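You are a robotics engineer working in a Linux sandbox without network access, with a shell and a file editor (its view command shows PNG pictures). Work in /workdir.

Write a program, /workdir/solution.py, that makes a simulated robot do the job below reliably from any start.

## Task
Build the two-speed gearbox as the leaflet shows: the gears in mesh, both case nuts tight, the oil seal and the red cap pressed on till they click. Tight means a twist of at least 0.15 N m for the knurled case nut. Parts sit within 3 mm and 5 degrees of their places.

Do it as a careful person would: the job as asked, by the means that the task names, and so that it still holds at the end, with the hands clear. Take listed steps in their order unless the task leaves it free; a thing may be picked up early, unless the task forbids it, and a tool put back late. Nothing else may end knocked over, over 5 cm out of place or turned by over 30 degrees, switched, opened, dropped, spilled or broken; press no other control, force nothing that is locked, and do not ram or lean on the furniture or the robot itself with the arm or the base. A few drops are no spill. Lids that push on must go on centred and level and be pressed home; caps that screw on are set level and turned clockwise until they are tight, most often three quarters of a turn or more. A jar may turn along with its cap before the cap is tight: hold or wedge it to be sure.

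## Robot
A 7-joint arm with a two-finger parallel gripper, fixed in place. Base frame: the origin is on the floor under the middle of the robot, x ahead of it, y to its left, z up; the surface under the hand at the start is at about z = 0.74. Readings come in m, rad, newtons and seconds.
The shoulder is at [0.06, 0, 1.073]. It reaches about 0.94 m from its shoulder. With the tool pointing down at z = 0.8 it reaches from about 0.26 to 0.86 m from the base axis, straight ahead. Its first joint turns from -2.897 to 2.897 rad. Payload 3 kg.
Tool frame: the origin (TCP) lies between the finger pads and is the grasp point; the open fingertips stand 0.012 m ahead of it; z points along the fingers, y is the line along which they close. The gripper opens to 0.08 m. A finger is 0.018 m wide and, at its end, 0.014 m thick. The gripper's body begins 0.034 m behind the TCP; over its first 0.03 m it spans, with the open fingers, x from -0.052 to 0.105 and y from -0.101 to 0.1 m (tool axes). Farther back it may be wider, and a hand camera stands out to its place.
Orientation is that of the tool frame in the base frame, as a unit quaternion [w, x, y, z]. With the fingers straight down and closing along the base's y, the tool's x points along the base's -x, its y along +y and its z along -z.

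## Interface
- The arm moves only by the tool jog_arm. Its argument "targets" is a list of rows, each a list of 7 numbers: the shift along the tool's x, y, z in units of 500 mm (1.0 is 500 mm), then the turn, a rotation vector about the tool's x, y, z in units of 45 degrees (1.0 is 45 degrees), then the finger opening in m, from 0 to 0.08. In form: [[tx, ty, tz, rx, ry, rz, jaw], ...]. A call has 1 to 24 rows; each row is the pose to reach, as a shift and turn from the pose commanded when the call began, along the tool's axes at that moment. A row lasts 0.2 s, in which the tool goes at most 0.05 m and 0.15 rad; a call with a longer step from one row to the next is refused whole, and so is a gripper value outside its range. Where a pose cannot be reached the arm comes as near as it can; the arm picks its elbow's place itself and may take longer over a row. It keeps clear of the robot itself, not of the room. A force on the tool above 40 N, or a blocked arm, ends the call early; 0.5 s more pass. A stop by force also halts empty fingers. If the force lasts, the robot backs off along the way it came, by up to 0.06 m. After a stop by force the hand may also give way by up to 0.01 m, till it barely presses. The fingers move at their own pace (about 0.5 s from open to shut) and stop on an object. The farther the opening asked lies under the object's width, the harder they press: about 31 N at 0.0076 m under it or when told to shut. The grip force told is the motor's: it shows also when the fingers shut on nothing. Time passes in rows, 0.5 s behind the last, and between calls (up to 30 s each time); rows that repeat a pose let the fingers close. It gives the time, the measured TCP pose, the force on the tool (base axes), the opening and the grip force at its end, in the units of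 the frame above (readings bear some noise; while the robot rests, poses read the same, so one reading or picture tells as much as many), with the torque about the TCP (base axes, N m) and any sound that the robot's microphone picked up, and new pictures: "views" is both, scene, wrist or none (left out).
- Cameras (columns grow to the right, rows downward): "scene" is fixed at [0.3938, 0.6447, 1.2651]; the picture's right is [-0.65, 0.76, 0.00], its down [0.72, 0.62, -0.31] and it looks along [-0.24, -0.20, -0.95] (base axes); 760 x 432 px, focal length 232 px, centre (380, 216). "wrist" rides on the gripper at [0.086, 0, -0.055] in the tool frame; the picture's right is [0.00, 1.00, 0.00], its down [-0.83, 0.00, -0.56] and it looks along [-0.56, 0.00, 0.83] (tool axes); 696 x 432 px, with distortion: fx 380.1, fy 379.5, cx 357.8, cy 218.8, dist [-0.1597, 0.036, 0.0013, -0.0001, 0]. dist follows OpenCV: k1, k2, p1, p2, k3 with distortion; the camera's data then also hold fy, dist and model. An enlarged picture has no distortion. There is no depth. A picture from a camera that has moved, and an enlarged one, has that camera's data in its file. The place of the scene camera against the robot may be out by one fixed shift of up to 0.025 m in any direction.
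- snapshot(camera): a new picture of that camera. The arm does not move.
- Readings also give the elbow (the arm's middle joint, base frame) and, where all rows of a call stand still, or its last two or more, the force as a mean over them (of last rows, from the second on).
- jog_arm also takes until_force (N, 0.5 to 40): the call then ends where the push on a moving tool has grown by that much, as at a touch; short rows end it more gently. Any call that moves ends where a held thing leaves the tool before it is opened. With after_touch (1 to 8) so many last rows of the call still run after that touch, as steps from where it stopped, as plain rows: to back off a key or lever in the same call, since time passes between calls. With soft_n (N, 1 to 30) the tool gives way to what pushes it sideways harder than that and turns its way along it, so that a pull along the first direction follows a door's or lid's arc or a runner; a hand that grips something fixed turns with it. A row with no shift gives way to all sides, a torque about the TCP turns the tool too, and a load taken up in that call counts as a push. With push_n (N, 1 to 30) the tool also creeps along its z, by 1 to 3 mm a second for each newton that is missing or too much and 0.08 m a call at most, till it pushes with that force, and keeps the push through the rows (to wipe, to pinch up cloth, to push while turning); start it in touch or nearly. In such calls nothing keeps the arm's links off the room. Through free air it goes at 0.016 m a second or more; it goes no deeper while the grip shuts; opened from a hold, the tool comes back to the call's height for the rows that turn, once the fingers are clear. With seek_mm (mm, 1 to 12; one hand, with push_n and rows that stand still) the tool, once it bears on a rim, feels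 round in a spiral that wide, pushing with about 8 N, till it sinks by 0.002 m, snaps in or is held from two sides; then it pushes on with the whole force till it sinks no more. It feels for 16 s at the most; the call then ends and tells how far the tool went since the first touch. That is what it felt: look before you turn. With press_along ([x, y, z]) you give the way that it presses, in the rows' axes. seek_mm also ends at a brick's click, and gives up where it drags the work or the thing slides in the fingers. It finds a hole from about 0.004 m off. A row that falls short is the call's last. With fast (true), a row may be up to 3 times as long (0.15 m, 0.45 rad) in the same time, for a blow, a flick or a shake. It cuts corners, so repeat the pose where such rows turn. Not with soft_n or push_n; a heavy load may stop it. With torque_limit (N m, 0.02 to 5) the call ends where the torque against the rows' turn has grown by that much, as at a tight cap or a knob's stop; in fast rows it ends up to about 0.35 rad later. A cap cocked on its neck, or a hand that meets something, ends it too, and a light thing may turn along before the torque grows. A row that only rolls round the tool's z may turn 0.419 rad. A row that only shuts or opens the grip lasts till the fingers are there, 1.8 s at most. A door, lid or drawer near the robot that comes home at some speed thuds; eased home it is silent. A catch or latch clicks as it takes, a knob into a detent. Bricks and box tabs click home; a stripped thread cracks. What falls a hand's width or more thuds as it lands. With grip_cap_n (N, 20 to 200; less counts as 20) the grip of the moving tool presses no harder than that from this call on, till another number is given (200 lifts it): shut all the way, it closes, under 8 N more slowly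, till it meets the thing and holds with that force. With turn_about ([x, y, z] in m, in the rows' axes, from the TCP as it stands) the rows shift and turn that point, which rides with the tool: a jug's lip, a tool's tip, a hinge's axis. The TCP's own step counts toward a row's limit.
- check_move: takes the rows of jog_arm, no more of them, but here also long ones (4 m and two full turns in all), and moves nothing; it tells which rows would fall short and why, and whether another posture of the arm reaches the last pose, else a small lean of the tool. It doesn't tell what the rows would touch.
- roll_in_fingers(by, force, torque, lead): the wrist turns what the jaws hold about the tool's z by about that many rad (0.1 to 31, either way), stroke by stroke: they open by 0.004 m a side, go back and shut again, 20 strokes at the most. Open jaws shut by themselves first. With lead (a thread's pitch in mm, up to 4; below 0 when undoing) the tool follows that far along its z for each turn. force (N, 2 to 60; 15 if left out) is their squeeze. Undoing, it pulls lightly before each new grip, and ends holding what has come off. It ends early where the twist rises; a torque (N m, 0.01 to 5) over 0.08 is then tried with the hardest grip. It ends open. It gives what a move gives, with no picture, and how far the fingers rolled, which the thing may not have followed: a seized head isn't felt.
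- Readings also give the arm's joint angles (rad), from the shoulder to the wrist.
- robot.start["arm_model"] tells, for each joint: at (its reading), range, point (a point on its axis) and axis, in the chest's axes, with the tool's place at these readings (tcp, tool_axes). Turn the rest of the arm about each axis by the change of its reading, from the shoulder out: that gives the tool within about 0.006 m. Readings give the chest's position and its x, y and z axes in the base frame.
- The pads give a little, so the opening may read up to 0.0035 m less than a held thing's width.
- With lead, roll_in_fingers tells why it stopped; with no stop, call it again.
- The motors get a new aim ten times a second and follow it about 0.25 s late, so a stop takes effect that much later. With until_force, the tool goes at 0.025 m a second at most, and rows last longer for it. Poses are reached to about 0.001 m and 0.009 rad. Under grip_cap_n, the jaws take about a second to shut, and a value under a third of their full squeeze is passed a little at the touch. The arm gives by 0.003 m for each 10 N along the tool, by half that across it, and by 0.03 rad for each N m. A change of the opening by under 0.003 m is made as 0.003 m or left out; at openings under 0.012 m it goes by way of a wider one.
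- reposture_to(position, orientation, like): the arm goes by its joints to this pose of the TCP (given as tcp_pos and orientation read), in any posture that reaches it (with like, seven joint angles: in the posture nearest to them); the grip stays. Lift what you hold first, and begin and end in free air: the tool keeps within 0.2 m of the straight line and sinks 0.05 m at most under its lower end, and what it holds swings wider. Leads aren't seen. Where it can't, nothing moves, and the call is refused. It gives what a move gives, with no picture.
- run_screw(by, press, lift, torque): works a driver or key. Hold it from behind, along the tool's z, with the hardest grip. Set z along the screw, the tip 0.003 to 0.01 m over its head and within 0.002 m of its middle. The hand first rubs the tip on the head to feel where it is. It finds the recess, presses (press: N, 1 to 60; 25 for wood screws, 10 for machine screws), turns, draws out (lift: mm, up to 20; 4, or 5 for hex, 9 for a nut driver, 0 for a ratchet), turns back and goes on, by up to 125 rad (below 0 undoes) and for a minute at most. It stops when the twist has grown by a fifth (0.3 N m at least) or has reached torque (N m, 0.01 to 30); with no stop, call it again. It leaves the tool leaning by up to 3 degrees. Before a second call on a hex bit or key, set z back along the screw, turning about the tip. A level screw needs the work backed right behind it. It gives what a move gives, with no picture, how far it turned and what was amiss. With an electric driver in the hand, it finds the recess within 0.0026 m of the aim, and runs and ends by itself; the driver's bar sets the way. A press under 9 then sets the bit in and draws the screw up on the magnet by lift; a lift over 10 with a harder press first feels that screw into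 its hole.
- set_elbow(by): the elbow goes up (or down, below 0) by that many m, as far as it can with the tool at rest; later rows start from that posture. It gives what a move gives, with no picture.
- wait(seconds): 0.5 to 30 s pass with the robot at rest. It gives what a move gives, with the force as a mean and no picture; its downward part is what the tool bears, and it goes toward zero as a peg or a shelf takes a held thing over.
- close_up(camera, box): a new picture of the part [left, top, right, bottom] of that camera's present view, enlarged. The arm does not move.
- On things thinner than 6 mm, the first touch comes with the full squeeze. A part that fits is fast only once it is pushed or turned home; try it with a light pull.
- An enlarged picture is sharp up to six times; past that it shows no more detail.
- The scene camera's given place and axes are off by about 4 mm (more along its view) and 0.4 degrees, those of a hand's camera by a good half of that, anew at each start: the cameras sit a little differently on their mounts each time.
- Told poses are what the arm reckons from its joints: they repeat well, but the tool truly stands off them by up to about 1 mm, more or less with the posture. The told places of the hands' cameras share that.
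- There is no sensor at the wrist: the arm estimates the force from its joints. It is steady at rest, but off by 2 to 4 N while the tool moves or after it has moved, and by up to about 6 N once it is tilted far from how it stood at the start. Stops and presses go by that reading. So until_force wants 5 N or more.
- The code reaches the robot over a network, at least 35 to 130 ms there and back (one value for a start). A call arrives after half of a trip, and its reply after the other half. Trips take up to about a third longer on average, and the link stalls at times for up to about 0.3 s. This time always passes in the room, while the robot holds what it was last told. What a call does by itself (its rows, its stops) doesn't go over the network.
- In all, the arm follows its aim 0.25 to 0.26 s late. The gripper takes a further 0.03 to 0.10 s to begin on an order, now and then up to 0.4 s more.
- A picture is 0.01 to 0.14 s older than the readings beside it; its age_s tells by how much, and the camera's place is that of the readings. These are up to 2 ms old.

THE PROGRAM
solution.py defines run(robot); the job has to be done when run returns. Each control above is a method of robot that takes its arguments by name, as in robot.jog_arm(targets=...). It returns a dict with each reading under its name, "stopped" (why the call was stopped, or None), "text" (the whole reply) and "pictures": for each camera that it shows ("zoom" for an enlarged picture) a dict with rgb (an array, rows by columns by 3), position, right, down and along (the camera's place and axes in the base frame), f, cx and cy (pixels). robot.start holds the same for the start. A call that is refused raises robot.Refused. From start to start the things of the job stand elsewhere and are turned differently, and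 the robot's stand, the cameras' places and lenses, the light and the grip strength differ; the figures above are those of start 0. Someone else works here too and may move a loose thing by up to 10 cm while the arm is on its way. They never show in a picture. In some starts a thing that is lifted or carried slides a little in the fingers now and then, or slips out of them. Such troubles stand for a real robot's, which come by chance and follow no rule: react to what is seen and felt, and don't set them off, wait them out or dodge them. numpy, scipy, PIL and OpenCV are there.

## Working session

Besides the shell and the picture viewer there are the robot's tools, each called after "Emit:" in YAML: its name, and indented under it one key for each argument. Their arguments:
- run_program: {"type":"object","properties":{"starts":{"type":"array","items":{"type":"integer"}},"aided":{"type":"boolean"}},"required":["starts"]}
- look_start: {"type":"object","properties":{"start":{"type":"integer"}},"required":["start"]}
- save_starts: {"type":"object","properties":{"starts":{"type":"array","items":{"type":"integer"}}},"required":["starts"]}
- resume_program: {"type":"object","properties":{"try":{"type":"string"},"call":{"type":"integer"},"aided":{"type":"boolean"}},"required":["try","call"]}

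Start 0 reads:
time_s: 0.0
tcp_pos: [0.0415, 0.5546, 1.0715]
orientation: [0.0, 0.0, 1.0, 0.001]
ft_force: [0.0, 0.0, 0.0]
wrist_torque: [0.0, 0.0, 0.0]
grip_width: 0.08
gripper_force: 0.1
joint angles: [1.574, 0.021, 0.03, 2.042, 0.0, 1.077, 1.604]
elbow: [0.0571, 0.0891, 1.3872]
chest position: [-0.0001, 0.0, 1.0731]
chest axes: [[1.0, 0.0, 0.0], [0.0, 1.0, 0.0], [0.0, 0.0, 1.0]]
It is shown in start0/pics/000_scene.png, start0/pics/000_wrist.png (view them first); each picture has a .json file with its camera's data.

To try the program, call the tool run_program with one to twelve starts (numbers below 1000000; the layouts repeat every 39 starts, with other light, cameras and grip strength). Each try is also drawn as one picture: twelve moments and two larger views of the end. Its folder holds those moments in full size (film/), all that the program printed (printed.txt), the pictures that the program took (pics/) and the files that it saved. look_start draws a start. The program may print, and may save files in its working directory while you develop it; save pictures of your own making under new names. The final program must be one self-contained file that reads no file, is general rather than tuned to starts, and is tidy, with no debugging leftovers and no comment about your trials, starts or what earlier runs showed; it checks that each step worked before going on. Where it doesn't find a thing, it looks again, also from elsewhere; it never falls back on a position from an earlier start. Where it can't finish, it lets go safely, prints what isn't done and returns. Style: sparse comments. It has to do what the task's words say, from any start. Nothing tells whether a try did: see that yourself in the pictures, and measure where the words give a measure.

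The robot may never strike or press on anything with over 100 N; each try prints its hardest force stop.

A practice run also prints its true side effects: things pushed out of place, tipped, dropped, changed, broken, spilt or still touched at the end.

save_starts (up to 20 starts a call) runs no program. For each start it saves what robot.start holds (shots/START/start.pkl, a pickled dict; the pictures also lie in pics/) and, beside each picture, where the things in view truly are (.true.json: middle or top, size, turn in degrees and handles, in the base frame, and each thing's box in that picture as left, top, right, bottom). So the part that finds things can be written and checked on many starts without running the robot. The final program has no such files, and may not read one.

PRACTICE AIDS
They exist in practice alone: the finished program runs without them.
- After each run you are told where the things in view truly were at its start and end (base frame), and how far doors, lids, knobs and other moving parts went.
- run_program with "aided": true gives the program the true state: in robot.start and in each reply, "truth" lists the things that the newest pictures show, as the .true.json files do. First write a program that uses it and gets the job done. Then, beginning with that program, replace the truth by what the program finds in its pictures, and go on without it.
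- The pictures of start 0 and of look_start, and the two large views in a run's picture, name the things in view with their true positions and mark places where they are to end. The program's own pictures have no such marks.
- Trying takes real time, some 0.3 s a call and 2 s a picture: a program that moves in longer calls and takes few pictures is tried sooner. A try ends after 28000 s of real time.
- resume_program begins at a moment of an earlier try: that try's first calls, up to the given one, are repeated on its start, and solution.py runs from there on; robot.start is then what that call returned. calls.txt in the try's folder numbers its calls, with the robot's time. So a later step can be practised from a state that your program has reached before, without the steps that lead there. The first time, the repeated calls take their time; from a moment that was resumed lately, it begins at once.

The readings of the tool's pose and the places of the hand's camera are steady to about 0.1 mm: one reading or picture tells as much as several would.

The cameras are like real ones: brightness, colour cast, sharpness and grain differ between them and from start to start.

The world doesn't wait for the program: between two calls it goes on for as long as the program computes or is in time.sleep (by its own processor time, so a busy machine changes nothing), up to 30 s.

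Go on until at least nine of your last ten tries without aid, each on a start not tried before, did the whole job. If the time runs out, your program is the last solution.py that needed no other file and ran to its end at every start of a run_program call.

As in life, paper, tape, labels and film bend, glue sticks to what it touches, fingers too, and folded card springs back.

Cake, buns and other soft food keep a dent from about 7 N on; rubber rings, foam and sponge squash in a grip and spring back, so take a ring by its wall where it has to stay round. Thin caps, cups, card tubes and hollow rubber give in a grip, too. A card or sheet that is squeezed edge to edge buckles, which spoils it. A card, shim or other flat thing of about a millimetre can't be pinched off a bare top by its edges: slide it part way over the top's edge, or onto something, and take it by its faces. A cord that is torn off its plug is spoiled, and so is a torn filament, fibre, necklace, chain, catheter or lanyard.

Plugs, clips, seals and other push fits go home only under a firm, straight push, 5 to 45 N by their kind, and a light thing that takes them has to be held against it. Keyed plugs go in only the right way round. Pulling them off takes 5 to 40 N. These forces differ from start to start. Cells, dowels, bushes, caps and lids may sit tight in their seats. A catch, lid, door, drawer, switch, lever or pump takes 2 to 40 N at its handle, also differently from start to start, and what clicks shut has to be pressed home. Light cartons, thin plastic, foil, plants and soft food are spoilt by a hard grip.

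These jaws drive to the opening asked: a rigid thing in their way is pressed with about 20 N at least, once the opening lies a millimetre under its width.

```bash
cd /workdir; ls -laR . | head -50; cat start0/pics/*.json; python3 -c "import numpy, scipy, cv2, PIL; print(numpy.__version__, scipy.__version__, cv2.__version__, PIL.__version__)"; nproc; free -g
```

```text
.:
total 16
drwxr-xr-x  4 agent agent 4096 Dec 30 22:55 .
drwxr-xr-x 22 root  root  4096 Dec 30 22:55 ..
drwxr-xr-x  2 agent agent 4096 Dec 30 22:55 pics
drwxr-xr-x  3 agent agent 4096 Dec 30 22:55 start0

./pics:
total 8
drwxr-xr-x 2 agent agent 4096 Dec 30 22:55 .
drwxr-xr-x 4 agent agent 4096 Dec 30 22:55 ..

./start0:
total 12
drwxr-xr-x 3 agent agent 4096 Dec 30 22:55 .
drwxr-xr-x 4 agent agent 4096 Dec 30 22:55 ..
drwxr-xr-x 2 agent agent 4096 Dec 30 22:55 pics

./start0/pics:
total 940
drwxr-xr-x 2 agent agent   4096 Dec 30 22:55 .
drwxr-xr-x 3 agent agent   4096 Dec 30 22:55 ..
-rw-r--r-- 1 agent agent    198 Jan  1  1970 000_scene.json
-rw-r--r-- 1 agent agent 553938 Jan  1  1970 000_scene.png
-rw-r--r-- 1 agent agent    275 Jan  1  1970 000_wrist.json
-rw-r--r-- 1 agent agent 386482 Jan  1  1970 000_wrist.png
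{"position": [0.3938, 0.6447, 1.2651], "right": [-0.6507, 0.7593, 0.0], "down": [0.7216, 0.6184, -0.3113], "along": [-0.2364, -0.2026, -0.9503], "f": 231.6, "cx": 380.0, "cy": 216.0, "age_s": 0.104}{"position": [-0.0444, 0.5547, 1.1268], "right": [-0.0011, 1.0, 0.0017], "down": [0.8275, -0.0001, 0.5615], "along": [0.5615, 0.0019, -0.8275], "f": 380.1, "cx": 357.8, "cy": 218.8, "fy": 379.5, "dist": [-0.1597, 0.036, 0.0013, -0.0001, 0], "model": "radial", "age_s": 0.093}2.3.5 1.16.1 4.12.0 12.3.0
2
               total        used        free      shared  buff/cache   available
Mem:               3           0           3           0           0           3
Swap:              0           0           0
```

View /workdir/start0/pics/000_scene.png

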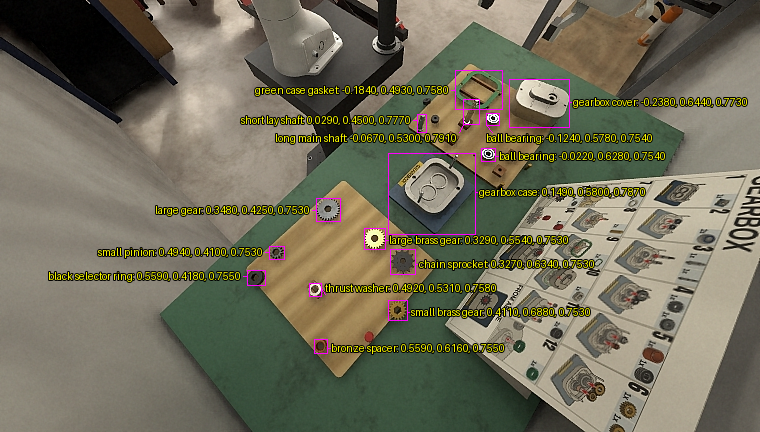

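View /workdir/start0/pics/000_wrist.png

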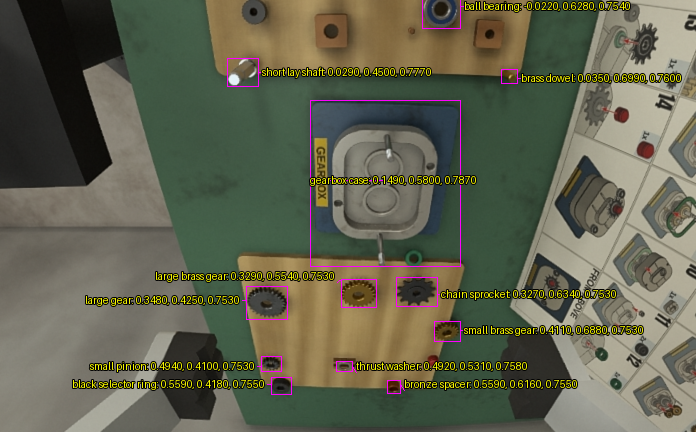

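Emit:
save_starts:
  starts: [0,1,2,3,4,5,6,7,8,9,10,11,12,13,14,15,16,17,18,19]

```text
shots/0: start.pkl, pics/000_scene.true.json, pics/000_wrist.true.json
shots/1: start.pkl, pics/000_scene.true.json, pics/000_wrist.true.json
shots/2: start.pkl, pics/000_scene.true.json, pics/000_wrist.true.json
shots/3: start.pkl, pics/000_scene.true.json, pics/000_wrist.true.json
shots/4: start.pkl, pics/000_scene.true.json, pics/000_wrist.true.json
shots/5: start.pkl, pics/000_scene.true.json, pics/000_wrist.true.json
shots/6: start.pkl, pics/000_scene.true.json, pics/000_wrist.true.json
shots/7: start.pkl, pics/000_scene.true.json, pics/000_wrist.true.json
shots/8: start.pkl, pics/000_scene.true.json, pics/000_wrist.true.json
shots/9: start.pkl, pics/000_scene.true.json, pics/000_wrist.true.json
shots/10: start.pkl, pics/000_scene.true.json, pics/000_wrist.true.json
shots/11: start.pkl, pics/000_scene.true.json, pics/000_wrist.true.json
shots/12: start.pkl, pics/000_scene.true.json, pics/000_wrist.true.json
shots/13: start.pkl, pics/000_scene.true.json, pics/000_wrist.true.json
shots/14: start.pkl, pics/000_scene.true.json, pics/000_wrist.true.json
shots/15: start.pkl, pics/000_scene.true.json, pics/000_wrist.true.json
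shots/16: start.pkl, pics/000_scene.true.json, pics/000_wrist.true.json
shots/17: start.pkl, pics/000_scene.true.json, pics/000_wrist.true.json
shots/18: start.pkl, pics/000_scene.true.json, pics/000_wrist.true.json
shots/19: start.pkl, pics/000_scene.true.json, pics/000_wrist.true.json
```

```bash
cd /workdir; ls -R shots/0; cat shots/0/pics/000_scene.true.json; echo; cat shots/0/pics/000_wrist.true.json; python3 -c "
import pickle
d=pickle.load(open('shots/0/start.pkl','rb'))
for k,v in d.items():
    if k=='pictures':
        for c,p in v.items():
            print(c,{a:(b.shape if a=='rgb' else b) for a,b in p.items()})
    else: print(k,':',v)
"
```

```text
shots/0:
pics
start.pkl

shots/0/pics:
000_scene.json
000_scene.png
000_scene.true.json
000_wrist.json
000_wrist.png
000_wrist.true.json
{"time_s": 0.0, "things": [{"name": "gearbox case", "centre": [0.149, 0.58, 0.787], "size": [0.16, 0.15, 0.095], "yaw": -2.0, "tilt": 0, "foot_top_z": [0.74, 0.835], "box": [388, 153, 475, 234]}, {"name": "ball bearing", "centre": [-0.022, 0.628, 0.754], "size": [0.032, 0.032, 0.01], "yaw": 104.0, "tilt": 0, "foot_top_z": [0.749, 0.759], "box": [481, 148, 495, 161]}, {"name": "ball bearing", "centre": [-0.124, 0.578, 0.754], "size": [0.032, 0.032, 0.01], "yaw": -18.0, "tilt": 0, "foot_top_z": [0.749, 0.759], "box": [486, 113, 499, 125]}, {"name": "long main shaft", "centre": [-0.067, 0.53, 0.791], "size": [0.018, 0.018, 0.082], "yaw": 0.0, "tilt": 0, "foot_top_z": [0.75, 0.832], "box": [463, 99, 479, 124]}, {"name": "short lay shaft", "centre": [0.029, 0.45, 0.777], "size": [0.018, 0.018, 0.057], "yaw": -53.0, "tilt": 0, "foot_top_z": [0.749, 0.806], "box": [417, 114, 426, 132]}, {"name": "large gear", "centre": [0.348, 0.425, 0.753], "size": [0.056, 0.055, 0.009], "yaw": 56.0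, "tilt": 0, "foot_top_z": [0.749, 0.758], "box": [316, 198, 340, 221]}, {"name": "small pinion", "centre": [0.494, 0.41, 0.753], "size": [0.029, 0.029, 0.009], "yaw": -97.0, "tilt": 0, "foot_top_z": [0.749, 0.758], "box": [269, 246, 284, 259]}, {"name": "black selector ring", "centre": [0.559, 0.418, 0.755], "size": [0.032, 0.032, 0.012], "yaw": 88.0, "tilt": 0, "foot_top_z": [0.749, 0.761], "box": [247, 270, 265, 285]}, {"name": "bronze spacer", "centre": [0.559, 0.616, 0.755], "size": [0.022, 0.022, 0.012], "yaw": -35.0, "tilt": 0, "foot_top_z": [0.749, 0.761], "box": [314, 339, 327, 353]}, {"name": "large brass gear", "centre": [0.329, 0.554, 0.753], "size": [0.048, 0.047, 0.009], "yaw": -17.0, "tilt": 0, "foot_top_z": [0.749, 0.758], "box": [364, 228, 385, 249]}, {"name": "small brass gear", "centre": [0.411, 0.688, 0.753], "size": [0.037, 0.038, 0.009], "yaw": 107.0, "tilt": 0, "foot_top_z": [0.749, 0.758], "box": [388, 300, 407, 320]}, {"name": "thrust washer", "centre": [0.492, 0.531, 0.758], "size": [0.026, 0.026, 0.002], "yaw": -2.0, "tilt": 0, "foot_top_z": [0.757, 0.759], "box": [309, 283, 321, 296]}, {"name": "brass dowel", "centre": [0.035, 0.699, 0.76], "size": [0.008, 0.008, 0.022], "yaw": -111.0, "tilt": 0, "foot_top_z": [0.749, 0.771]}, {"name": "green case gasket", "centre": [-0.184, 0.493, 0.758], "size": [0.128, 0.104, 0.002], "yaw": 0.0, "tilt": 0, "foot_top_z": [0.757, 0.758], "box": [455, 70, 502, 109]}, {"name": "gearbox cover", "centre": [-0.238, 0.644, 0.773], "size": [0.128, 0.104, 0.047], "yaw": -77.0, "tilt": 0, "foot_top_z": [0.749, 0.796], "box": [509, 79, 569, 127]}, {"name": "chain sprocket", "centre": [0.327, 0.634, 0.753], "size": [0.053, 0.053, 0.008], "yaw": -2.0, "tilt": 0, "foot_top_z": [0.749, 0.757], "box": [390, 249, 415, 274]}]}
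{"time_s": 0.0, "things": [{"name": "gearbox case", "centre": [0.149, 0.58, 0.787], "size": [0.16, 0.15, 0.095], "yaw": -2.0, "tilt": 0, "foot_top_z": [0.74, 0.835], "box": [310, 100, 460, 266]}, {"name": "ball bearing", "centre": [-0.022, 0.628, 0.754], "size": [0.032, 0.032, 0.01], "yaw": 104.0, "tilt": 0, "foot_top_z": [0.749, 0.759], "box": [422, -11, 460, 28]}, {"name": "ball bearing", "centre": [-0.124, 0.578, 0.754], "size": [0.032, 0.032, 0.01], "yaw": -18.0, "tilt": 0, "foot_top_z": [0.749, 0.759]}, {"name": "long main shaft", "centre": [-0.067, 0.53, 0.791], "size": [0.018, 0.018, 0.082], "yaw": 0.0, "tilt": 0, "foot_top_z": [0.75, 0.832]}, {"name": "short lay shaft", "centre": [0.029, 0.45, 0.777], "size": [0.018, 0.018, 0.057], "yaw": -53.0, "tilt": 0, "foot_top_z": [0.749, 0.806], "box": [227, 58, 258, 86]}, {"name": "large gear", "centre": [0.348, 0.425, 0.753], "size": [0.056, 0.055, 0.009], "yaw": 56.0, "tilt": 0, "foot_top_z": [0.749, 0.758], "box": [246, 286, 287, 319]}, {"name": "small pinion", "centre": [0.494, 0.41, 0.753], "size": [0.029, 0.029, 0.009], "yaw": -97.0, "tilt": 0, "foot_top_z": [0.749, 0.758], "box": [261, 356, 281, 371]}, {"name": "black selector ring", "centre": [0.559, 0.418, 0.755], "size": [0.032, 0.032, 0.012], "yaw": 88.0, "tilt": 0, "foot_top_z": [0.749, 0.761], "box": [271, 377, 291, 394]}, {"name": "bronze spacer", "centre": [0.559, 0.616, 0.755], "size": [0.022, 0.022, 0.012], "yaw": -35.0, "tilt": 0, "foot_top_z": [0.749, 0.761], "box": [387, 380, 400, 393]}, {"name": "large brass gear", "centre": [0.329, 0.554, 0.753], "size": [0.048, 0.047, 0.009], "yaw": -17.0, "tilt": 0, "foot_top_z": [0.749, 0.758], "box": [341, 279, 376, 307]}, {"name": "small brass gear", "centre": [0.411, 0.688, 0.753], "size": [0.037, 0.038, 0.009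], "yaw": 107.0, "tilt": 0, "foot_top_z": [0.749, 0.758], "box": [434, 321, 460, 341]}, {"name": "thrust washer", "centre": [0.492, 0.531, 0.758], "size": [0.026, 0.026, 0.002], "yaw": -2.0, "tilt": 0, "foot_top_z": [0.757, 0.759], "box": [336, 361, 352, 371]}, {"name": "brass dowel", "centre": [0.035, 0.699, 0.76], "size": [0.008, 0.008, 0.022], "yaw": -111.0, "tilt": 0, "foot_top_z": [0.749, 0.771], "box": [501, 69, 517, 83]}, {"name": "green case gasket", "centre": [-0.184, 0.493, 0.758], "size": [0.128, 0.104, 0.002], "yaw": 0.0, "tilt": 0, "foot_top_z": [0.757, 0.758]}, {"name": "gearbox cover", "centre": [-0.238, 0.644, 0.773], "size": [0.128, 0.104, 0.047], "yaw": -77.0, "tilt": 0, "foot_top_z": [0.749, 0.796]}, {"name": "chain sprocket", "centre": [0.327, 0.634, 0.753], "size": [0.053, 0.053, 0.008], "yaw": -2.0, "tilt": 0, "foot_top_z": [0.749, 0.757], "box": [396, 277, 437, 306]}]}stopped : None
text : time_s: 0.0
tcp_pos: [0.0415, 0.5546, 1.0715]
orientation: [0.0, 0.0, 1.0, 0.001]
ft_force: [0.0, 0.0, 0.0]
wrist_torque: [0.0, 0.0, 0.0]
grip_width: 0.08
gripper_force: 0.1
joint angles: [1.574, 0.021, 0.03, 2.042, 0.0, 1.077, 1.604]
elbow: [0.0571, 0.0891, 1.3872]
chest position: [-0.0001, 0.0, 1.0731]
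chest axes: [[1.0, 0.0, 0.0], [0.0, 1.0, 0.0], [0.0, 0.0, 1.0]]
time_s : 0.0
tcp_pos : [0.0415, 0.5546, 1.0715]
orientation : [0.0, 0.0, 1.0, 0.001]
ft_force : [0.0, 0.0, 0.0]
wrist_torque : [0.0, 0.0, 0.0]
grip_width : 0.08
gripper_force : 0.1
joint angles : [1.574, 0.021, 0.03, 2.042, 0.0, 1.077, 1.604]
elbow : [0.0571, 0.0891, 1.3872]
chest position : [-0.0001, 0.0, 1.0731]
chest axes : [[1.0, 0.0, 0.0], [0.0, 1.0, 0.0], [0.0, 0.0, 1.0]]
scene {'position': array([0.3938, 0.6447, 1.2651]), 'right': array([-0.6507,  0.7593,  0.    ]), 'down': array([ 0.7216,  0.6184, -0.3113]), 'along': array([-0.2364, -0.2026, -0.9503]), 'f': 231.6, 'cx': 380.0, 'cy': 216.0, 'age_s': 0.104, 'rgb': (432, 760, 3)}
wrist {'position': array([-0.0444,  0.5547,  1.1268]), 'right': array([-0.0011,  1.    ,  0.0017]), 'down': array([ 8.275e-01, -1.000e-04,  5.615e-01]), 'along': array([ 0.5615,  0.0019, -0.8275]), 'f': 380.1, 'cx': 357.8, 'cy': 218.8, 'fy': 379.5, 'dist': array([-1.597e-01,  3.600e-02,  1.300e-03, -1.000e-04,  0.000e+00]), 'model': 'radial', 'age_s': 0.093, 'rgb': (432, 696, 3)}
arm_model : {'at': [1.57464, 0.02147, 0.02932, 2.04169, 0.00017, 1.07739, 1.60308], 'range': [[-2.86234, 2.86234], [-1.72788, 1.72788], [-2.86234, 2.86234], [0.10472, 3.03687], [-2.86234, 2.86234], [-0.57596, 3.12414], [-3.64774, 2.07694]], 'point': [[0.06, 0.0, 0.0], [0.06, 0.0, 0.0], [0.06, 0.0068, 0.3159], [0.0572, 0.0892, 0.3142], [0.0446, 0.4664, 0.2053], [0.0446, 0.4664, 0.2053], [0.0416, 0.5544, 0.0984]], 'axis': [[0.0, 0.0, 1.0], [-1.0, -0.0039, 0.0], [-0.0001, 0.0214, 0.9998], [-0.9994, -0.0333, 0.0006], [-0.0296, 0.8807, -0.4727], [-0.9995, -0.0332, 0.0008], [-0.0008, 0.001, -1.0]], 'slides': [False, False, False, False, False, False, False], 'tcp': [0.0415, 0.5545, -0.0016], 'tool_axes': [[-1.0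, -0.0008, 0.0008], [-0.0008, 1.0, 0.001], [-0.0008, 0.001, -1.0]]}
```

Emit:
save_starts:
  starts: [20,21,22,23,24,25,26,27,28,29,30,31,32,33,34,35,36,37,38]

```text
shots/20: start.pkl, pics/000_scene.true.json, pics/000_wrist.true.json
shots/21: start.pkl, pics/000_scene.true.json, pics/000_wrist.true.json
shots/22: start.pkl, pics/000_scene.true.json, pics/000_wrist.true.json
shots/23: start.pkl, pics/000_scene.true.json, pics/000_wrist.true.json
shots/24: start.pkl, pics/000_scene.true.json, pics/000_wrist.true.json
shots/25: start.pkl, pics/000_scene.true.json, pics/000_wrist.true.json
shots/26: start.pkl, pics/000_scene.true.json, pics/000_wrist.true.json
shots/27: start.pkl, pics/000_scene.true.json, pics/000_wrist.true.json
shots/28: start.pkl, pics/000_scene.true.json, pics/000_wrist.true.json
shots/29: start.pkl, pics/000_scene.true.json, pics/000_wrist.true.json
shots/30: start.pkl, pics/000_scene.true.json, pics/000_wrist.true.json
shots/31: start.pkl, pics/000_scene.true.json, pics/000_wrist.true.json
shots/32: start.pkl, pics/000_scene.true.json, pics/000_wrist.true.json
shots/33: start.pkl, pics/000_scene.true.json, pics/000_wrist.true.json
shots/34: start.pkl, pics/000_scene.true.json, pics/000_wrist.true.json
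shots/35: start.pkl, pics/000_scene.true.json, pics/000_wrist.true.json
shots/36: start.pkl, pics/000_scene.true.json, pics/000_wrist.true.json
shots/37: start.pkl, pics/000_scene.true.json, pics/000_wrist.true.json
shots/38: start.pkl, pics/000_scene.true.json, pics/000_wrist.true.json
```

```bash
cd /workdir; cat > tools_montage.py <<'E'
import sys,cv2,numpy as np
def montage(files,cols,out,scale=1.0):
    ims=[cv2.imread(f) for f in files]
    ims=[cv2.resize(i,None,fx=scale,fy=scale,interpolation=cv2.INTER_AREA if scale<1 else cv2.INTER_CUBIC) for i in ims]
    h=max(i.shape[0] for i in ims);w=max(i.shape[1] for i in ims)
    rows=(len(ims)+cols-1)//cols
    M=np.zeros((rows*h,cols*w,3),np.uint8)
    for k,i in enumerate(ims):
        r,c=divmod(k,cols);M[r*h:r*h+i.shape[0],c*w:c*w+i.shape[1]]=i
        cv2.putText(M,'/'.join(files[k].split('/')[-3:]).replace('pics/','')[:-4],(c*w+3,r*h+14),0,0.45,(0,255,255),1)
    cv2.imwrite(out,M)
if __name__=='__main__':
    montage(sys.argv[4:],int(sys.argv[2]),sys.argv[1],float(sys.argv[3]))
E
mkdir -p v; python3 tools_montage.py v/m1.png 2 1 shots/{0,1,2,3,4,5}/pics/000_scene.png; python3 tools_montage.py v/m2.png 2 1 shots/{0,1,2,3,4,5}/pics/000_wrist.png
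```

```text
(no output)
```

View /workdir/v/m1.png

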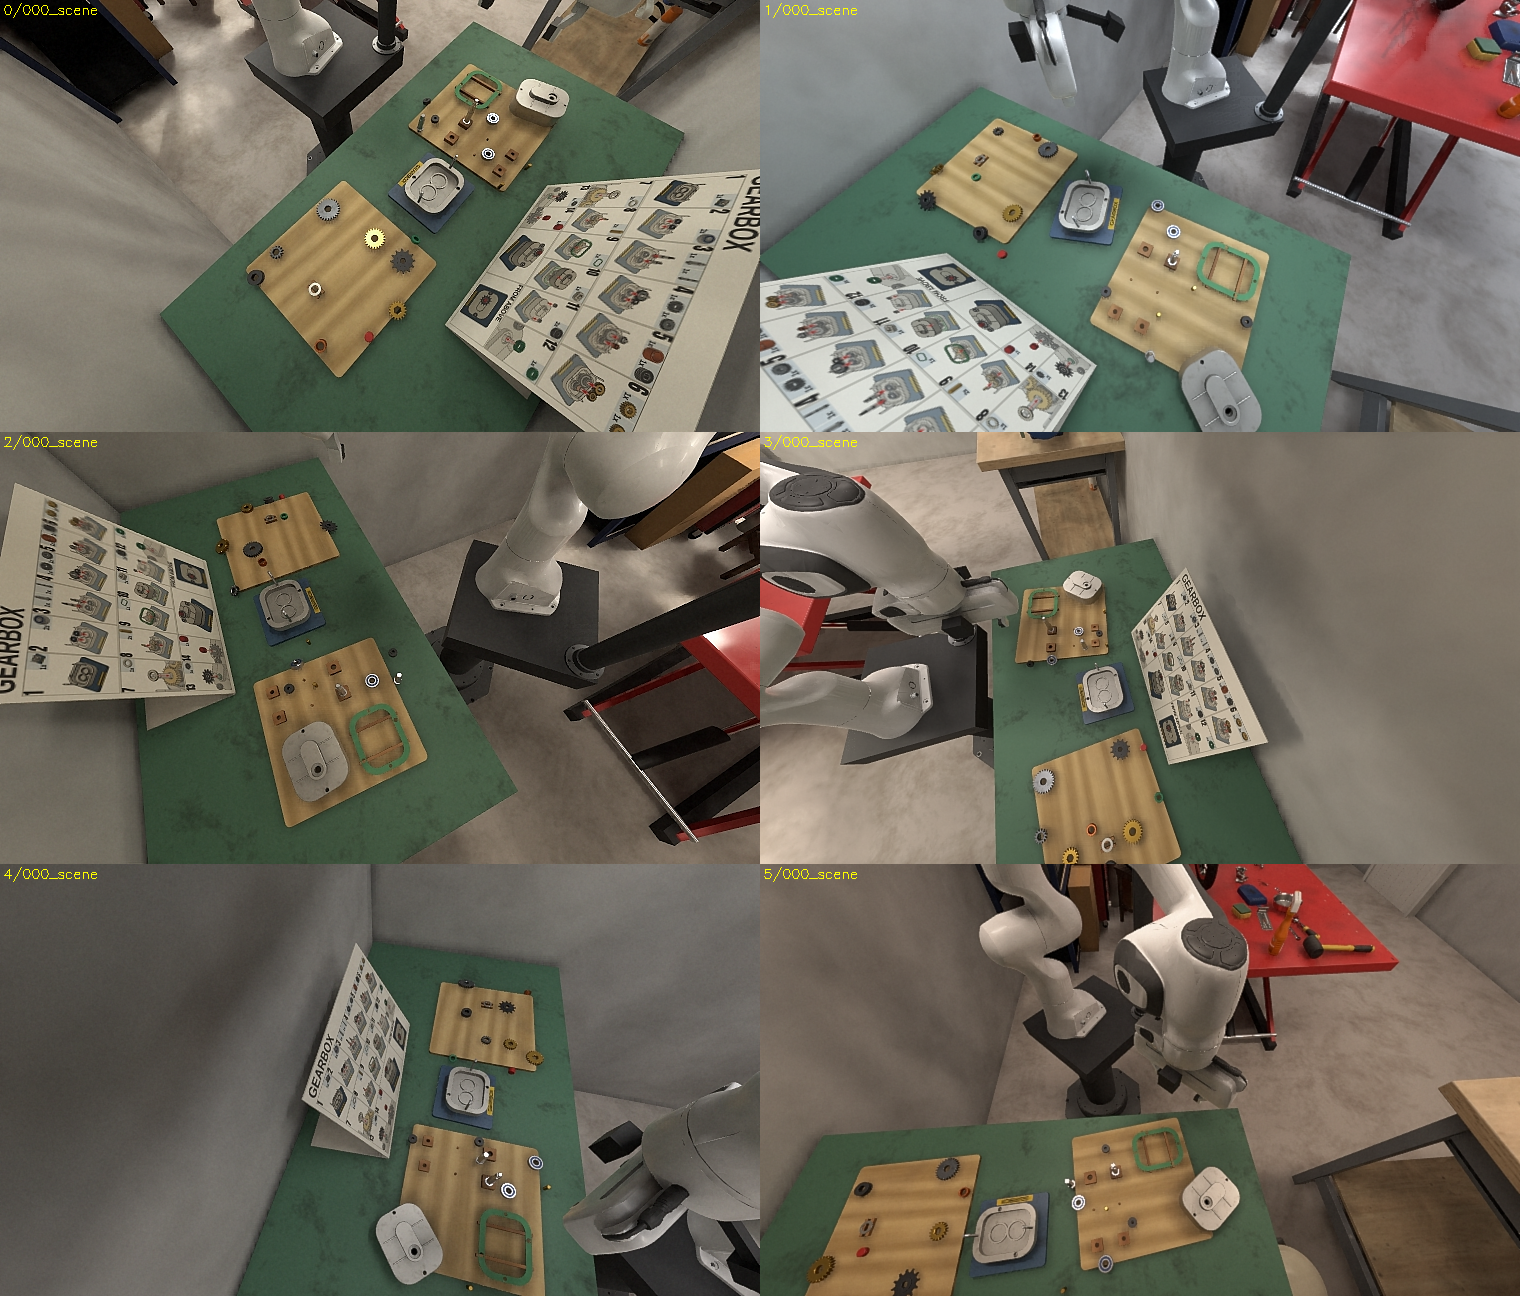

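View /workdir/v/m2.png

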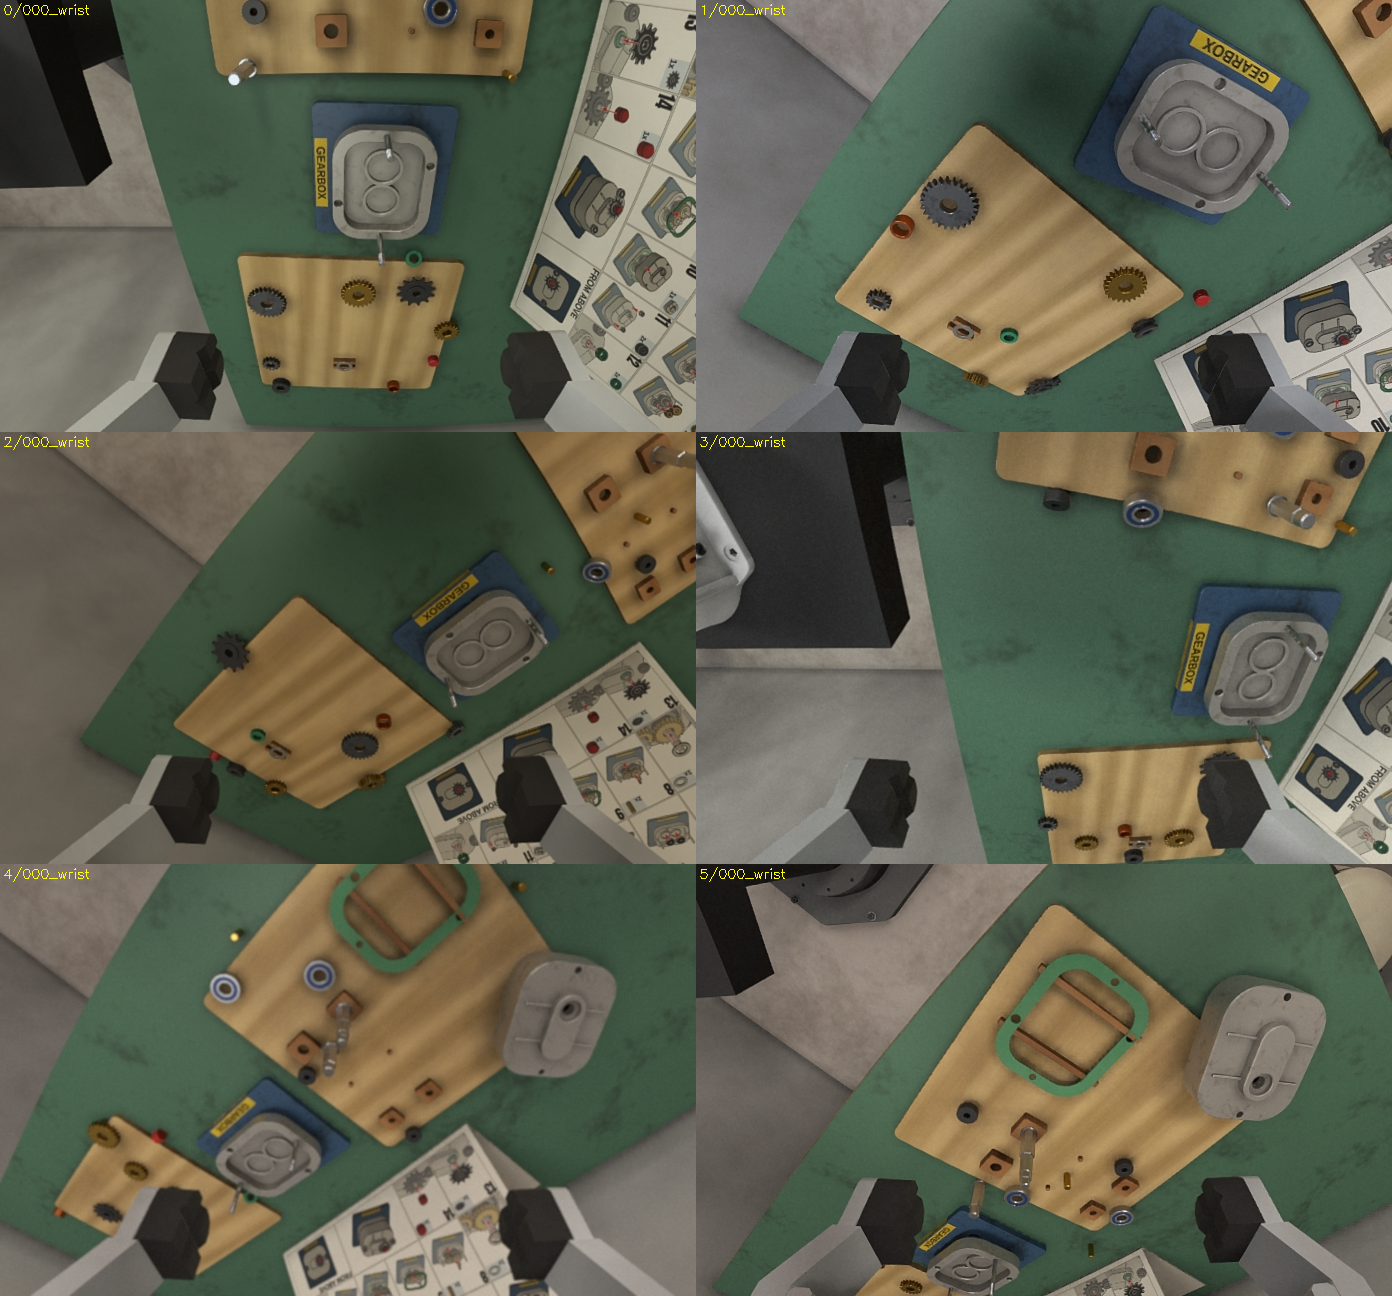

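```bash
cd /workdir; cat > t_truth.py <<'E'
import json,pickle,numpy as np,collections
allr=collections.defaultdict(list)
for s in range(39):
    T=[]
    for c in('scene','wrist'):
        for t in json.load(open(f'shots/{s}/pics/000_{c}.true.json'))['things']:
            if not any(u['name']==t['name'] and u['centre']==t['centre'] for u in T): T.append(t)
    d=pickle.load(open(f'shots/{s}/start.pkl','rb'))
    case=[t for t in T if t['name']=='gearbox case'][0]
    print(s,len(T),'case',case['centre'],case['yaw'],'r=%.2f'%np.hypot(*case['centre'][:2]),'tcp',d['tcp_pos'],d['orientation'],'sh',d['chest position'],'cam',d['pictures']['scene']['position'],d['pictures']['scene']['f'], d['pictures']['wrist']['f'])
    a=np.radians(case['yaw']);R=np.array([[np.cos(a),np.sin(a)],[-np.sin(a),np.cos(a)]])
    for t in T:
        p=R@(np.array(t['centre'][:2])-case['centre'][:2])
        allr[t['name']].append((s,*p,t['foot_top_z'][0]-case['foot_top_z'][0],t['tilt'],np.hypot(*t['centre'][:2]),*t['size'],(t['yaw']-case['yaw']+180)%360-180))
np.set_printoptions(precision=3,suppress=True,linewidth=200)
for k,v in allr.items():
    v=np.array(v);print(k,len(v));print('  min',v.min(0)[1:]);print('  max',v.max(0)[1:])
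E
python3 t_truth.py
```

```text
0 16 case [0.149, 0.58, 0.787] -2.0 r=0.60 tcp [0.0415, 0.5546, 1.0715] [0.0, 0.0, 1.0, 0.001] sh [-0.0001, 0.0, 1.0731] cam [0.3938 0.6447 1.2651] 231.6 380.1
1 16 case [0.447, 0.368, 0.787] -113.0 r=0.58 tcp [0.4162, 0.2491, 1.0042] [0.0, 0.001, 1.0, 0.0] sh [0.0001, 0.0001, 1.0729] cam [0.397  0.6391 1.2663] 231.6 380.1
2 16 case [0.571, 0.284, 0.787] -45.0 r=0.64 tcp [0.4163, 0.1361, 1.0849] [-0.001, 0.0, 1.0, 0.0] sh [0.0003, 0.0, 1.0729] cam [0.2233 0.4908 1.2657] 231.6 380.1
3 16 case [0.169, 0.594, 0.787] 0.0 r=0.62 tcp [0.0337, 0.3871, 1.0083] [0.0, -0.001, 1.0, 0.0] sh [-0.0003, -0.0001, 1.0729] cam [0.389  0.6533 1.4265] 231.6 380.1
4 16 case [0.602, 0.25, 0.787] -47.0 r=0.65 tcp [0.3289, 0.3644, 1.0736] [0.0, 0.0, 1.0, 0.0] sh [-0.0, 0.0001, 1.073] cam [0.4112 0.643  1.4273] 292.4 380.1
5 16 case [0.569, 0.405, 0.787] -42.0 r=0.70 tcp [0.1376, 0.5232, 1.0001] [0.0, -0.001, 1.0, 0.001] sh [-0.0001, 0.0001, 1.073] cam [0.3897 0.641  1.4276] 253.7 380.1
6 16 case [0.566, -0.165, 0.787] -89.0 r=0.59 tcp [0.4872, 0.0554, 0.9928] [0.0, 0.001, 1.0, 0.0] sh [-0.0001, -0.0001, 1.0732] cam [ 0.4016 -0.4888  1.4263] 289.2 380.1
7 16 case [0.478, -0.106, 0.787] 90.0 r=0.49 tcp [0.4788, -0.1915, 1.0178] [-0.001, -0.001, 1.0, -0.002] sh [-0.0001, -0.0001, 1.0729] cam [0.0636 0.4842 1.2741] 345.2 380.1
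8 16 case [0.555, -0.253, 0.787] -90.0 r=0.61 tcp [0.3451, -0.2926, 1.0869] [0.0, 0.003, 1.0, 0.001] sh [-0.0001, 0.0001, 1.0731] cam [0.409  0.4823 1.4329] 359.3 380.1
9 16 case [0.211, 0.634, 0.787] -8.0 r=0.67 tcp [0.4065, 0.3849, 1.0357] [-0.001, 0.001, 1.0, 0.001] sh [-0.0, -0.0002, 1.0729] cam [0.218  0.643  1.4248] 276.9 380.1
10 16 case [0.521, 0.224, 0.787] -136.0 r=0.57 tcp [0.4834, -0.0655, 1.0951] [0.0, 0.0, 1.0, 0.0] sh [-0.0001, 0.0002, 1.0729] cam [0.0656 0.4903 1.2712] 241.7 380.1
11 16 case [0.549, 0.403, 0.787] -37.0 r=0.68 tcp [0.4388, 0.1504, 1.0223] [0.0, 0.0, 1.0, 0.0] sh [-0.0002, 0.0001, 1.073] cam [0.3996 0.4989 1.2638] 231.6 380.1
12 16 case [0.264, 0.626, 0.787] -3.0 r=0.68 tcp [0.4542, 0.1715, 1.0047] [0.001, 0.001, 1.0, 0.0] sh [0.0001, -0.0, 1.0729] cam [0.3956 0.6401 1.4261] 292.0 380.1
13 16 case [0.542, 0.328, 0.787] -35.0 r=0.63 tcp [0.3988, 0.0961, 1.0768] [0.0, 0.001, 1.0, -0.001] sh [0.0, -0.0002, 1.0731] cam [0.2228 0.634  1.2693] 231.6 380.1
14 16 case [0.623, 0.343, 0.787] 61.0 r=0.71 tcp [0.3599, 0.4284, 1.0196] [0.001, -0.001, 1.0, -0.001] sh [0.0, -0.0, 1.0728] cam [ 0.2379 -0.4913  1.4329] 253.0 380.1
15 16 case [0.557, -0.301, 0.787] -101.0 r=0.63 tcp [0.4071, -0.1339, 1.0022] [0.0, 0.0, 1.0, 0.0] sh [0.0001, 0.0, 1.073] cam [ 0.4147 -0.6456  1.4287] 231.6 380.1
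16 16 case [0.555, -0.203, 0.787] -90.0 r=0.59 tcp [0.3751, -0.3076, 1.0531] [0.0, 0.0, 1.0, 0.0] sh [-0.0001, 0.0001, 1.0731] cam [0.0666 0.485  1.4362] 316.6 380.1
17 16 case [0.536, 0.32, 0.787] -45.0 r=0.62 tcp [0.4323, 0.22, 1.0002] [0.0, 0.0, 1.0, 0.0] sh [0.0001, 0.0002, 1.0729] cam [ 0.2334 -0.4814  1.4372] 278.4 380.1
18 16 case [0.489, -0.213, 0.787] 87.0 r=0.53 tcp [0.2393, -0.3411, 1.0719] [0.0, 0.0, 1.0, 0.0] sh [-0.0001, 0.0001, 1.073] cam [ 0.3922 -0.4945  1.4256] 259.0 380.1
19 16 case [0.244, 0.585, 0.787] -5.0 r=0.63 tcp [-0.0567, 0.4065, 1.0049] [0.0, 0.0, 1.0, 0.0] sh [0.0001, 0.0, 1.073] cam [0.2156 0.65   1.4241] 231.6 380.1
20 16 case [0.571, 0.426, 0.787] -45.0 r=0.71 tcp [0.5465, -0.0377, 1.0676] [0.0, 0.0, 1.0, 0.0] sh [-0.0001, -0.0001, 1.0732] cam [0.0591 0.6366 1.2694] 231.6 380.1
21 16 case [0.502, -0.153, 0.787] 96.0 r=0.52 tcp [0.4453, -0.2338, 0.9912] [0.0, 0.0, 1.0, 0.001] sh [-0.0, -0.0001, 1.0729] cam [0.3971 0.6327 1.4305] 342.9 380.1
22 16 case [0.585, -0.205, 0.787] -84.0 r=0.62 tcp [0.2272, -0.5037, 1.0071] [0.0, 0.0, 1.0, 0.0] sh [-0.0, -0.0, 1.0732] cam [ 0.3914 -0.6379  1.4283] 246.8 380.1
23 16 case [0.571, 0.355, 0.787] -45.0 r=0.67 tcp [0.3683, -0.0759, 1.0614] [-0.001, 0.0, 1.0, 0.0] sh [-0.0001, 0.0001, 1.0728] cam [0.0651 0.6404 1.2708] 254.3 380.1
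24 16 case [0.449, 0.517, 0.787] -36.0 r=0.68 tcp [0.3876, 0.3378, 1.0433] [0.0, 0.0, 1.0, 0.0] sh [-0.0001, 0.0001, 1.0729] cam [0.0532 0.6364 1.2678] 237.5 380.1
25 16 case [0.606, 0.454, 0.787] -46.0 r=0.76 tcp [0.2492, 0.4956, 1.0765] [0.0, 0.0, 1.0, 0.0] sh [0.0001, -0.0, 1.0732] cam [ 0.0495 -0.4785  1.435 ] 270.0 380.1
26 16 case [0.535, 0.311, 0.787] 40.0 r=0.62 tcp [0.48, -0.1322, 1.0679] [0.0, 0.0, 1.0, 0.0] sh [0.0001, -0.0, 1.073] cam [0.0646 0.6373 1.2724] 280.9 380.1
27 16 case [0.553, 0.324, 0.787] -47.0 r=0.64 tcp [0.3748, 0.3997, 1.0115] [0.0, 0.0, 1.0, 0.0] sh [0.0001, 0.0001, 1.0729] cam [ 0.2093 -0.4855  1.431 ] 231.6 380.1
28 16 case [0.538, -0.318, 0.787] -88.0 r=0.62 tcp [0.4579, -0.1609, 1.0441] [0.0, 0.001, 1.0, 0.0] sh [-0.0001, 0.0, 1.073] cam [0.3916 0.4793 1.2764] 300.6 380.1
29 16 case [0.243, 0.587, 0.787] -83.0 r=0.64 tcp [0.3827, 0.4081, 0.9914] [0.0, 0.0, 1.0, 0.0] sh [0.0001, -0.0001, 1.0731] cam [0.0532 0.646  1.4243] 250.5 380.1
30 16 case [0.571, -0.092, 0.787] -169.0 r=0.58 tcp [0.4467, 0.0179, 1.008] [0.0, 0.0, 1.0, 0.0] sh [-0.0, 0.0001, 1.0732] cam [0.2369 0.4923 1.2715] 268.9 380.1
31 16 case [0.591, -0.293, 0.787] 83.0 r=0.66 tcp [0.1069, -0.4068, 1.0335] [0.0, 0.0, 1.0, 0.0] sh [-0.0001, 0.0001, 1.0731] cam [0.2338 0.6288 1.4431] 266.9 380.1
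32 16 case [0.608, -0.157, 0.787] 2.0 r=0.63 tcp [0.4772, 0.0883, 0.9895] [0.0, 0.0, 1.0, 0.0] sh [0.0, 0.0, 1.0732] cam [ 0.0711 -0.4992  1.4344] 319.4 380.1
33 16 case [0.614, 0.325, 0.787] -37.0 r=0.69 tcp [0.4989, -0.0864, 1.0865] [0.0, 0.0, 1.0, 0.0] sh [0.0001, 0.0001, 1.0727] cam [0.0544 0.6312 1.2722] 242.5 380.1
34 16 case [0.549, -0.216, 0.787] -88.0 r=0.59 tcp [0.4189, -0.1386, 1.0172] [0.0, 0.0, 1.0, 0.0] sh [-0.0, -0.0001, 1.0732] cam [0.4061 0.6293 1.275 ] 304.2 380.1
35 16 case [0.205, 0.581, 0.787] -1.0 r=0.62 tcp [0.0195, 0.4396, 1.0252] [0.0, 0.0, 1.0, 0.0] sh [0.0, -0.0, 1.0728] cam [0.216  0.6488 1.4241] 285.3 380.1
36 16 case [0.555, -0.103, 0.787] -90.0 r=0.56 tcp [0.3338, -0.2446, 1.081] [0.0, 0.0, 1.0, 0.0] sh [0.0, 0.0, 1.0729] cam [0.4154 0.4856 1.2744] 231.6 380.1
37 16 case [0.633, 0.335, 0.787] 60.0 r=0.72 tcp [0.3932, 0.3992, 1.034] [0.001, 0.001, 1.0, 0.0] sh [-0.0, -0.0001, 1.073] cam [0.3926 0.6403 1.2668] 239.9 380.1
38 16 case [0.561, 0.351, 0.787] -50.0 r=0.66 tcp [0.3977, 0.3312, 1.0772] [0.0, 0.001, 1.0, 0.002] sh [-0.0003, 0.0, 1.0728] cam [0.396 0.493 1.265] 231.6 380.1
gearbox case 39
  min [0.    0.    0.    0.    0.49  0.16  0.15  0.095 0.   ]
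  max [0.    0.    0.    0.    0.757 0.16  0.15  0.095 0.   ]
ball bearing 78
  min [  -0.292   -0.255   -0.005    0.       0.361    0.032    0.032    0.01  -180.   ]
  max [  0.263   0.324   0.009  37.      0.781   0.032   0.032   0.01  178.   ]
long main shaft 39
  min [  -0.278   -0.269    0.01     0.       0.435    0.018    0.018    0.082 -180.   ]
  max [  0.242   0.288   0.01    0.      0.644   0.018   0.018   0.082 175.   ]
short lay shaft 39
  min [  -0.424   -0.249   -0.007    0.       0.39     0.018    0.018    0.057 -179.   ]
  max [  0.41    0.258   0.009  94.      0.803   0.018   0.018   0.057 169.   ]
large gear 39
  min [  -0.416   -0.351   -0.003    0.       0.447    0.056    0.055    0.009 -165.   ]
  max [  0.443   0.155   0.009  17.      0.922   0.056   0.055   0.009 178.   ]
small pinion 38
  min [  -0.312   -0.25    -0.004    0.       0.516    0.029    0.029    0.009 -175.   ]
  max [  0.412   0.343   0.009  39.      0.918   0.029   0.029   0.009 172.   ]
black selector ring 38
  min [  -0.408   -0.405   -0.003    0.       0.436    0.032    0.032    0.012 -173.   ]
  max [  0.426   0.384   0.009  32.      0.887   0.032   0.032   0.012 176.   ]
bronze spacer 37
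  min [  -0.35    -0.358   -0.004    0.       0.521    0.022    0.022    0.012 -170.   ]
  max [  0.435   0.386   0.009  90.      0.909   0.022   0.022   0.012 176.   ]
large brass gear 39
  min [  -0.178   -0.414   -0.003    0.       0.536    0.048    0.047    0.009 -180.   ]
  max [  0.401   0.401   0.009  21.      0.931   0.048   0.047   0.009 176.   ]
small brass gear 39
  min [  -0.33    -0.394   -0.004    0.       0.547    0.037    0.038    0.009 -179.   ]
  max [  0.426   0.428   0.009  26.      0.871   0.037   0.038   0.009 172.   ]
thrust washer 37
  min [  -0.346   -0.333    0.017    0.       0.654    0.026    0.026    0.002 -180.   ]
  max [  0.382   0.346   0.017   0.      0.827   0.026   0.026   0.002 174.   ]
brass dowel 55
  min [  -0.437   -0.274   -0.001    0.       0.383    0.008    0.008    0.022 -180.   ]
  max [  0.273   0.333   0.009  90.      0.811   0.008   0.008   0.022 173.   ]
green case gasket 39
  min [  -0.4     -0.384    0.017    0.       0.424    0.128    0.104    0.002 -180.   ]
  max [  0.359   0.408   0.017   0.      0.665   0.128   0.104   0.002 175.   ]
gearbox cover 39
  min [  -0.464   -0.385   -0.002    0.       0.586    0.128    0.104    0.047 -174.   ]
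  max [  0.368   0.414   0.009   8.      0.874   0.128   0.104   0.047 154.   ]
chain sprocket 20
  min [  -0.184   -0.318   -0.005    0.       0.628    0.053    0.053    0.008 -179.   ]
  max [  0.411   0.403   0.009  25.      0.92    0.053   0.053   0.008 157.   ]
knurled case nut 8
  min [  -0.432   -0.17    -0.004    0.       0.528    0.022    0.022    0.013 -155.   ]
  max [  0.218   0.035   0.009  90.      0.721   0.022   0.022   0.013 168.   ]
green oil seal 1
  min [  -0.247    0.01     0.009    0.       0.769    0.022    0.022    0.008 -140.   ]
  max [  -0.247    0.01     0.009    0.       0.769    0.022    0.022    0.008 -140.   ]
```

Emit:
look_start:
  start: 1

```text
time_s: 0.0
tcp_pos: [0.4162, 0.2491, 1.0042]
orientation: [0.0, 0.001, 1.0, 0.0]
ft_force: [0.0, 0.0, 0.0]
wrist_torque: [0.0, 0.0, 0.0]
grip_width: 0.0799
gripper_force: 0.0
joint angles: [0.6, -0.248, 0.01, 2.531, 0.003, 0.859, 0.609]
elbow: [0.061, 0.0022, 1.4001]
chest position: [0.0001, 0.0001, 1.0729]
chest axes: [[1.0, 0.0, 0.0], [0.0, 1.0, 0.0], [0.0, 0.0, 1.0]]
pictures: runs/003_start1/pics/000_scene.png, runs/003_start1/pics/000_wrist.png
```

```bash
cd /workdir; cat > solution.py <<'E'
import numpy as np
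def run(robot):
    for box in ([440,160,760,432],[540,160,760,300],[440,170,620,290],[440,260,600,380],[540,280,720,432],[380,140,490,240],[400,50,580,200],[240,170,440,380]):
        r=robot.close_up(camera='scene',box=box)
        p=r['pictures']['zoom']
        print(box,{k:(v.shape if k=='rgb' else v) for k,v in p.items()})
    print(r['text'])
    print(dir(robot))
E
```

```text
(no output)
```

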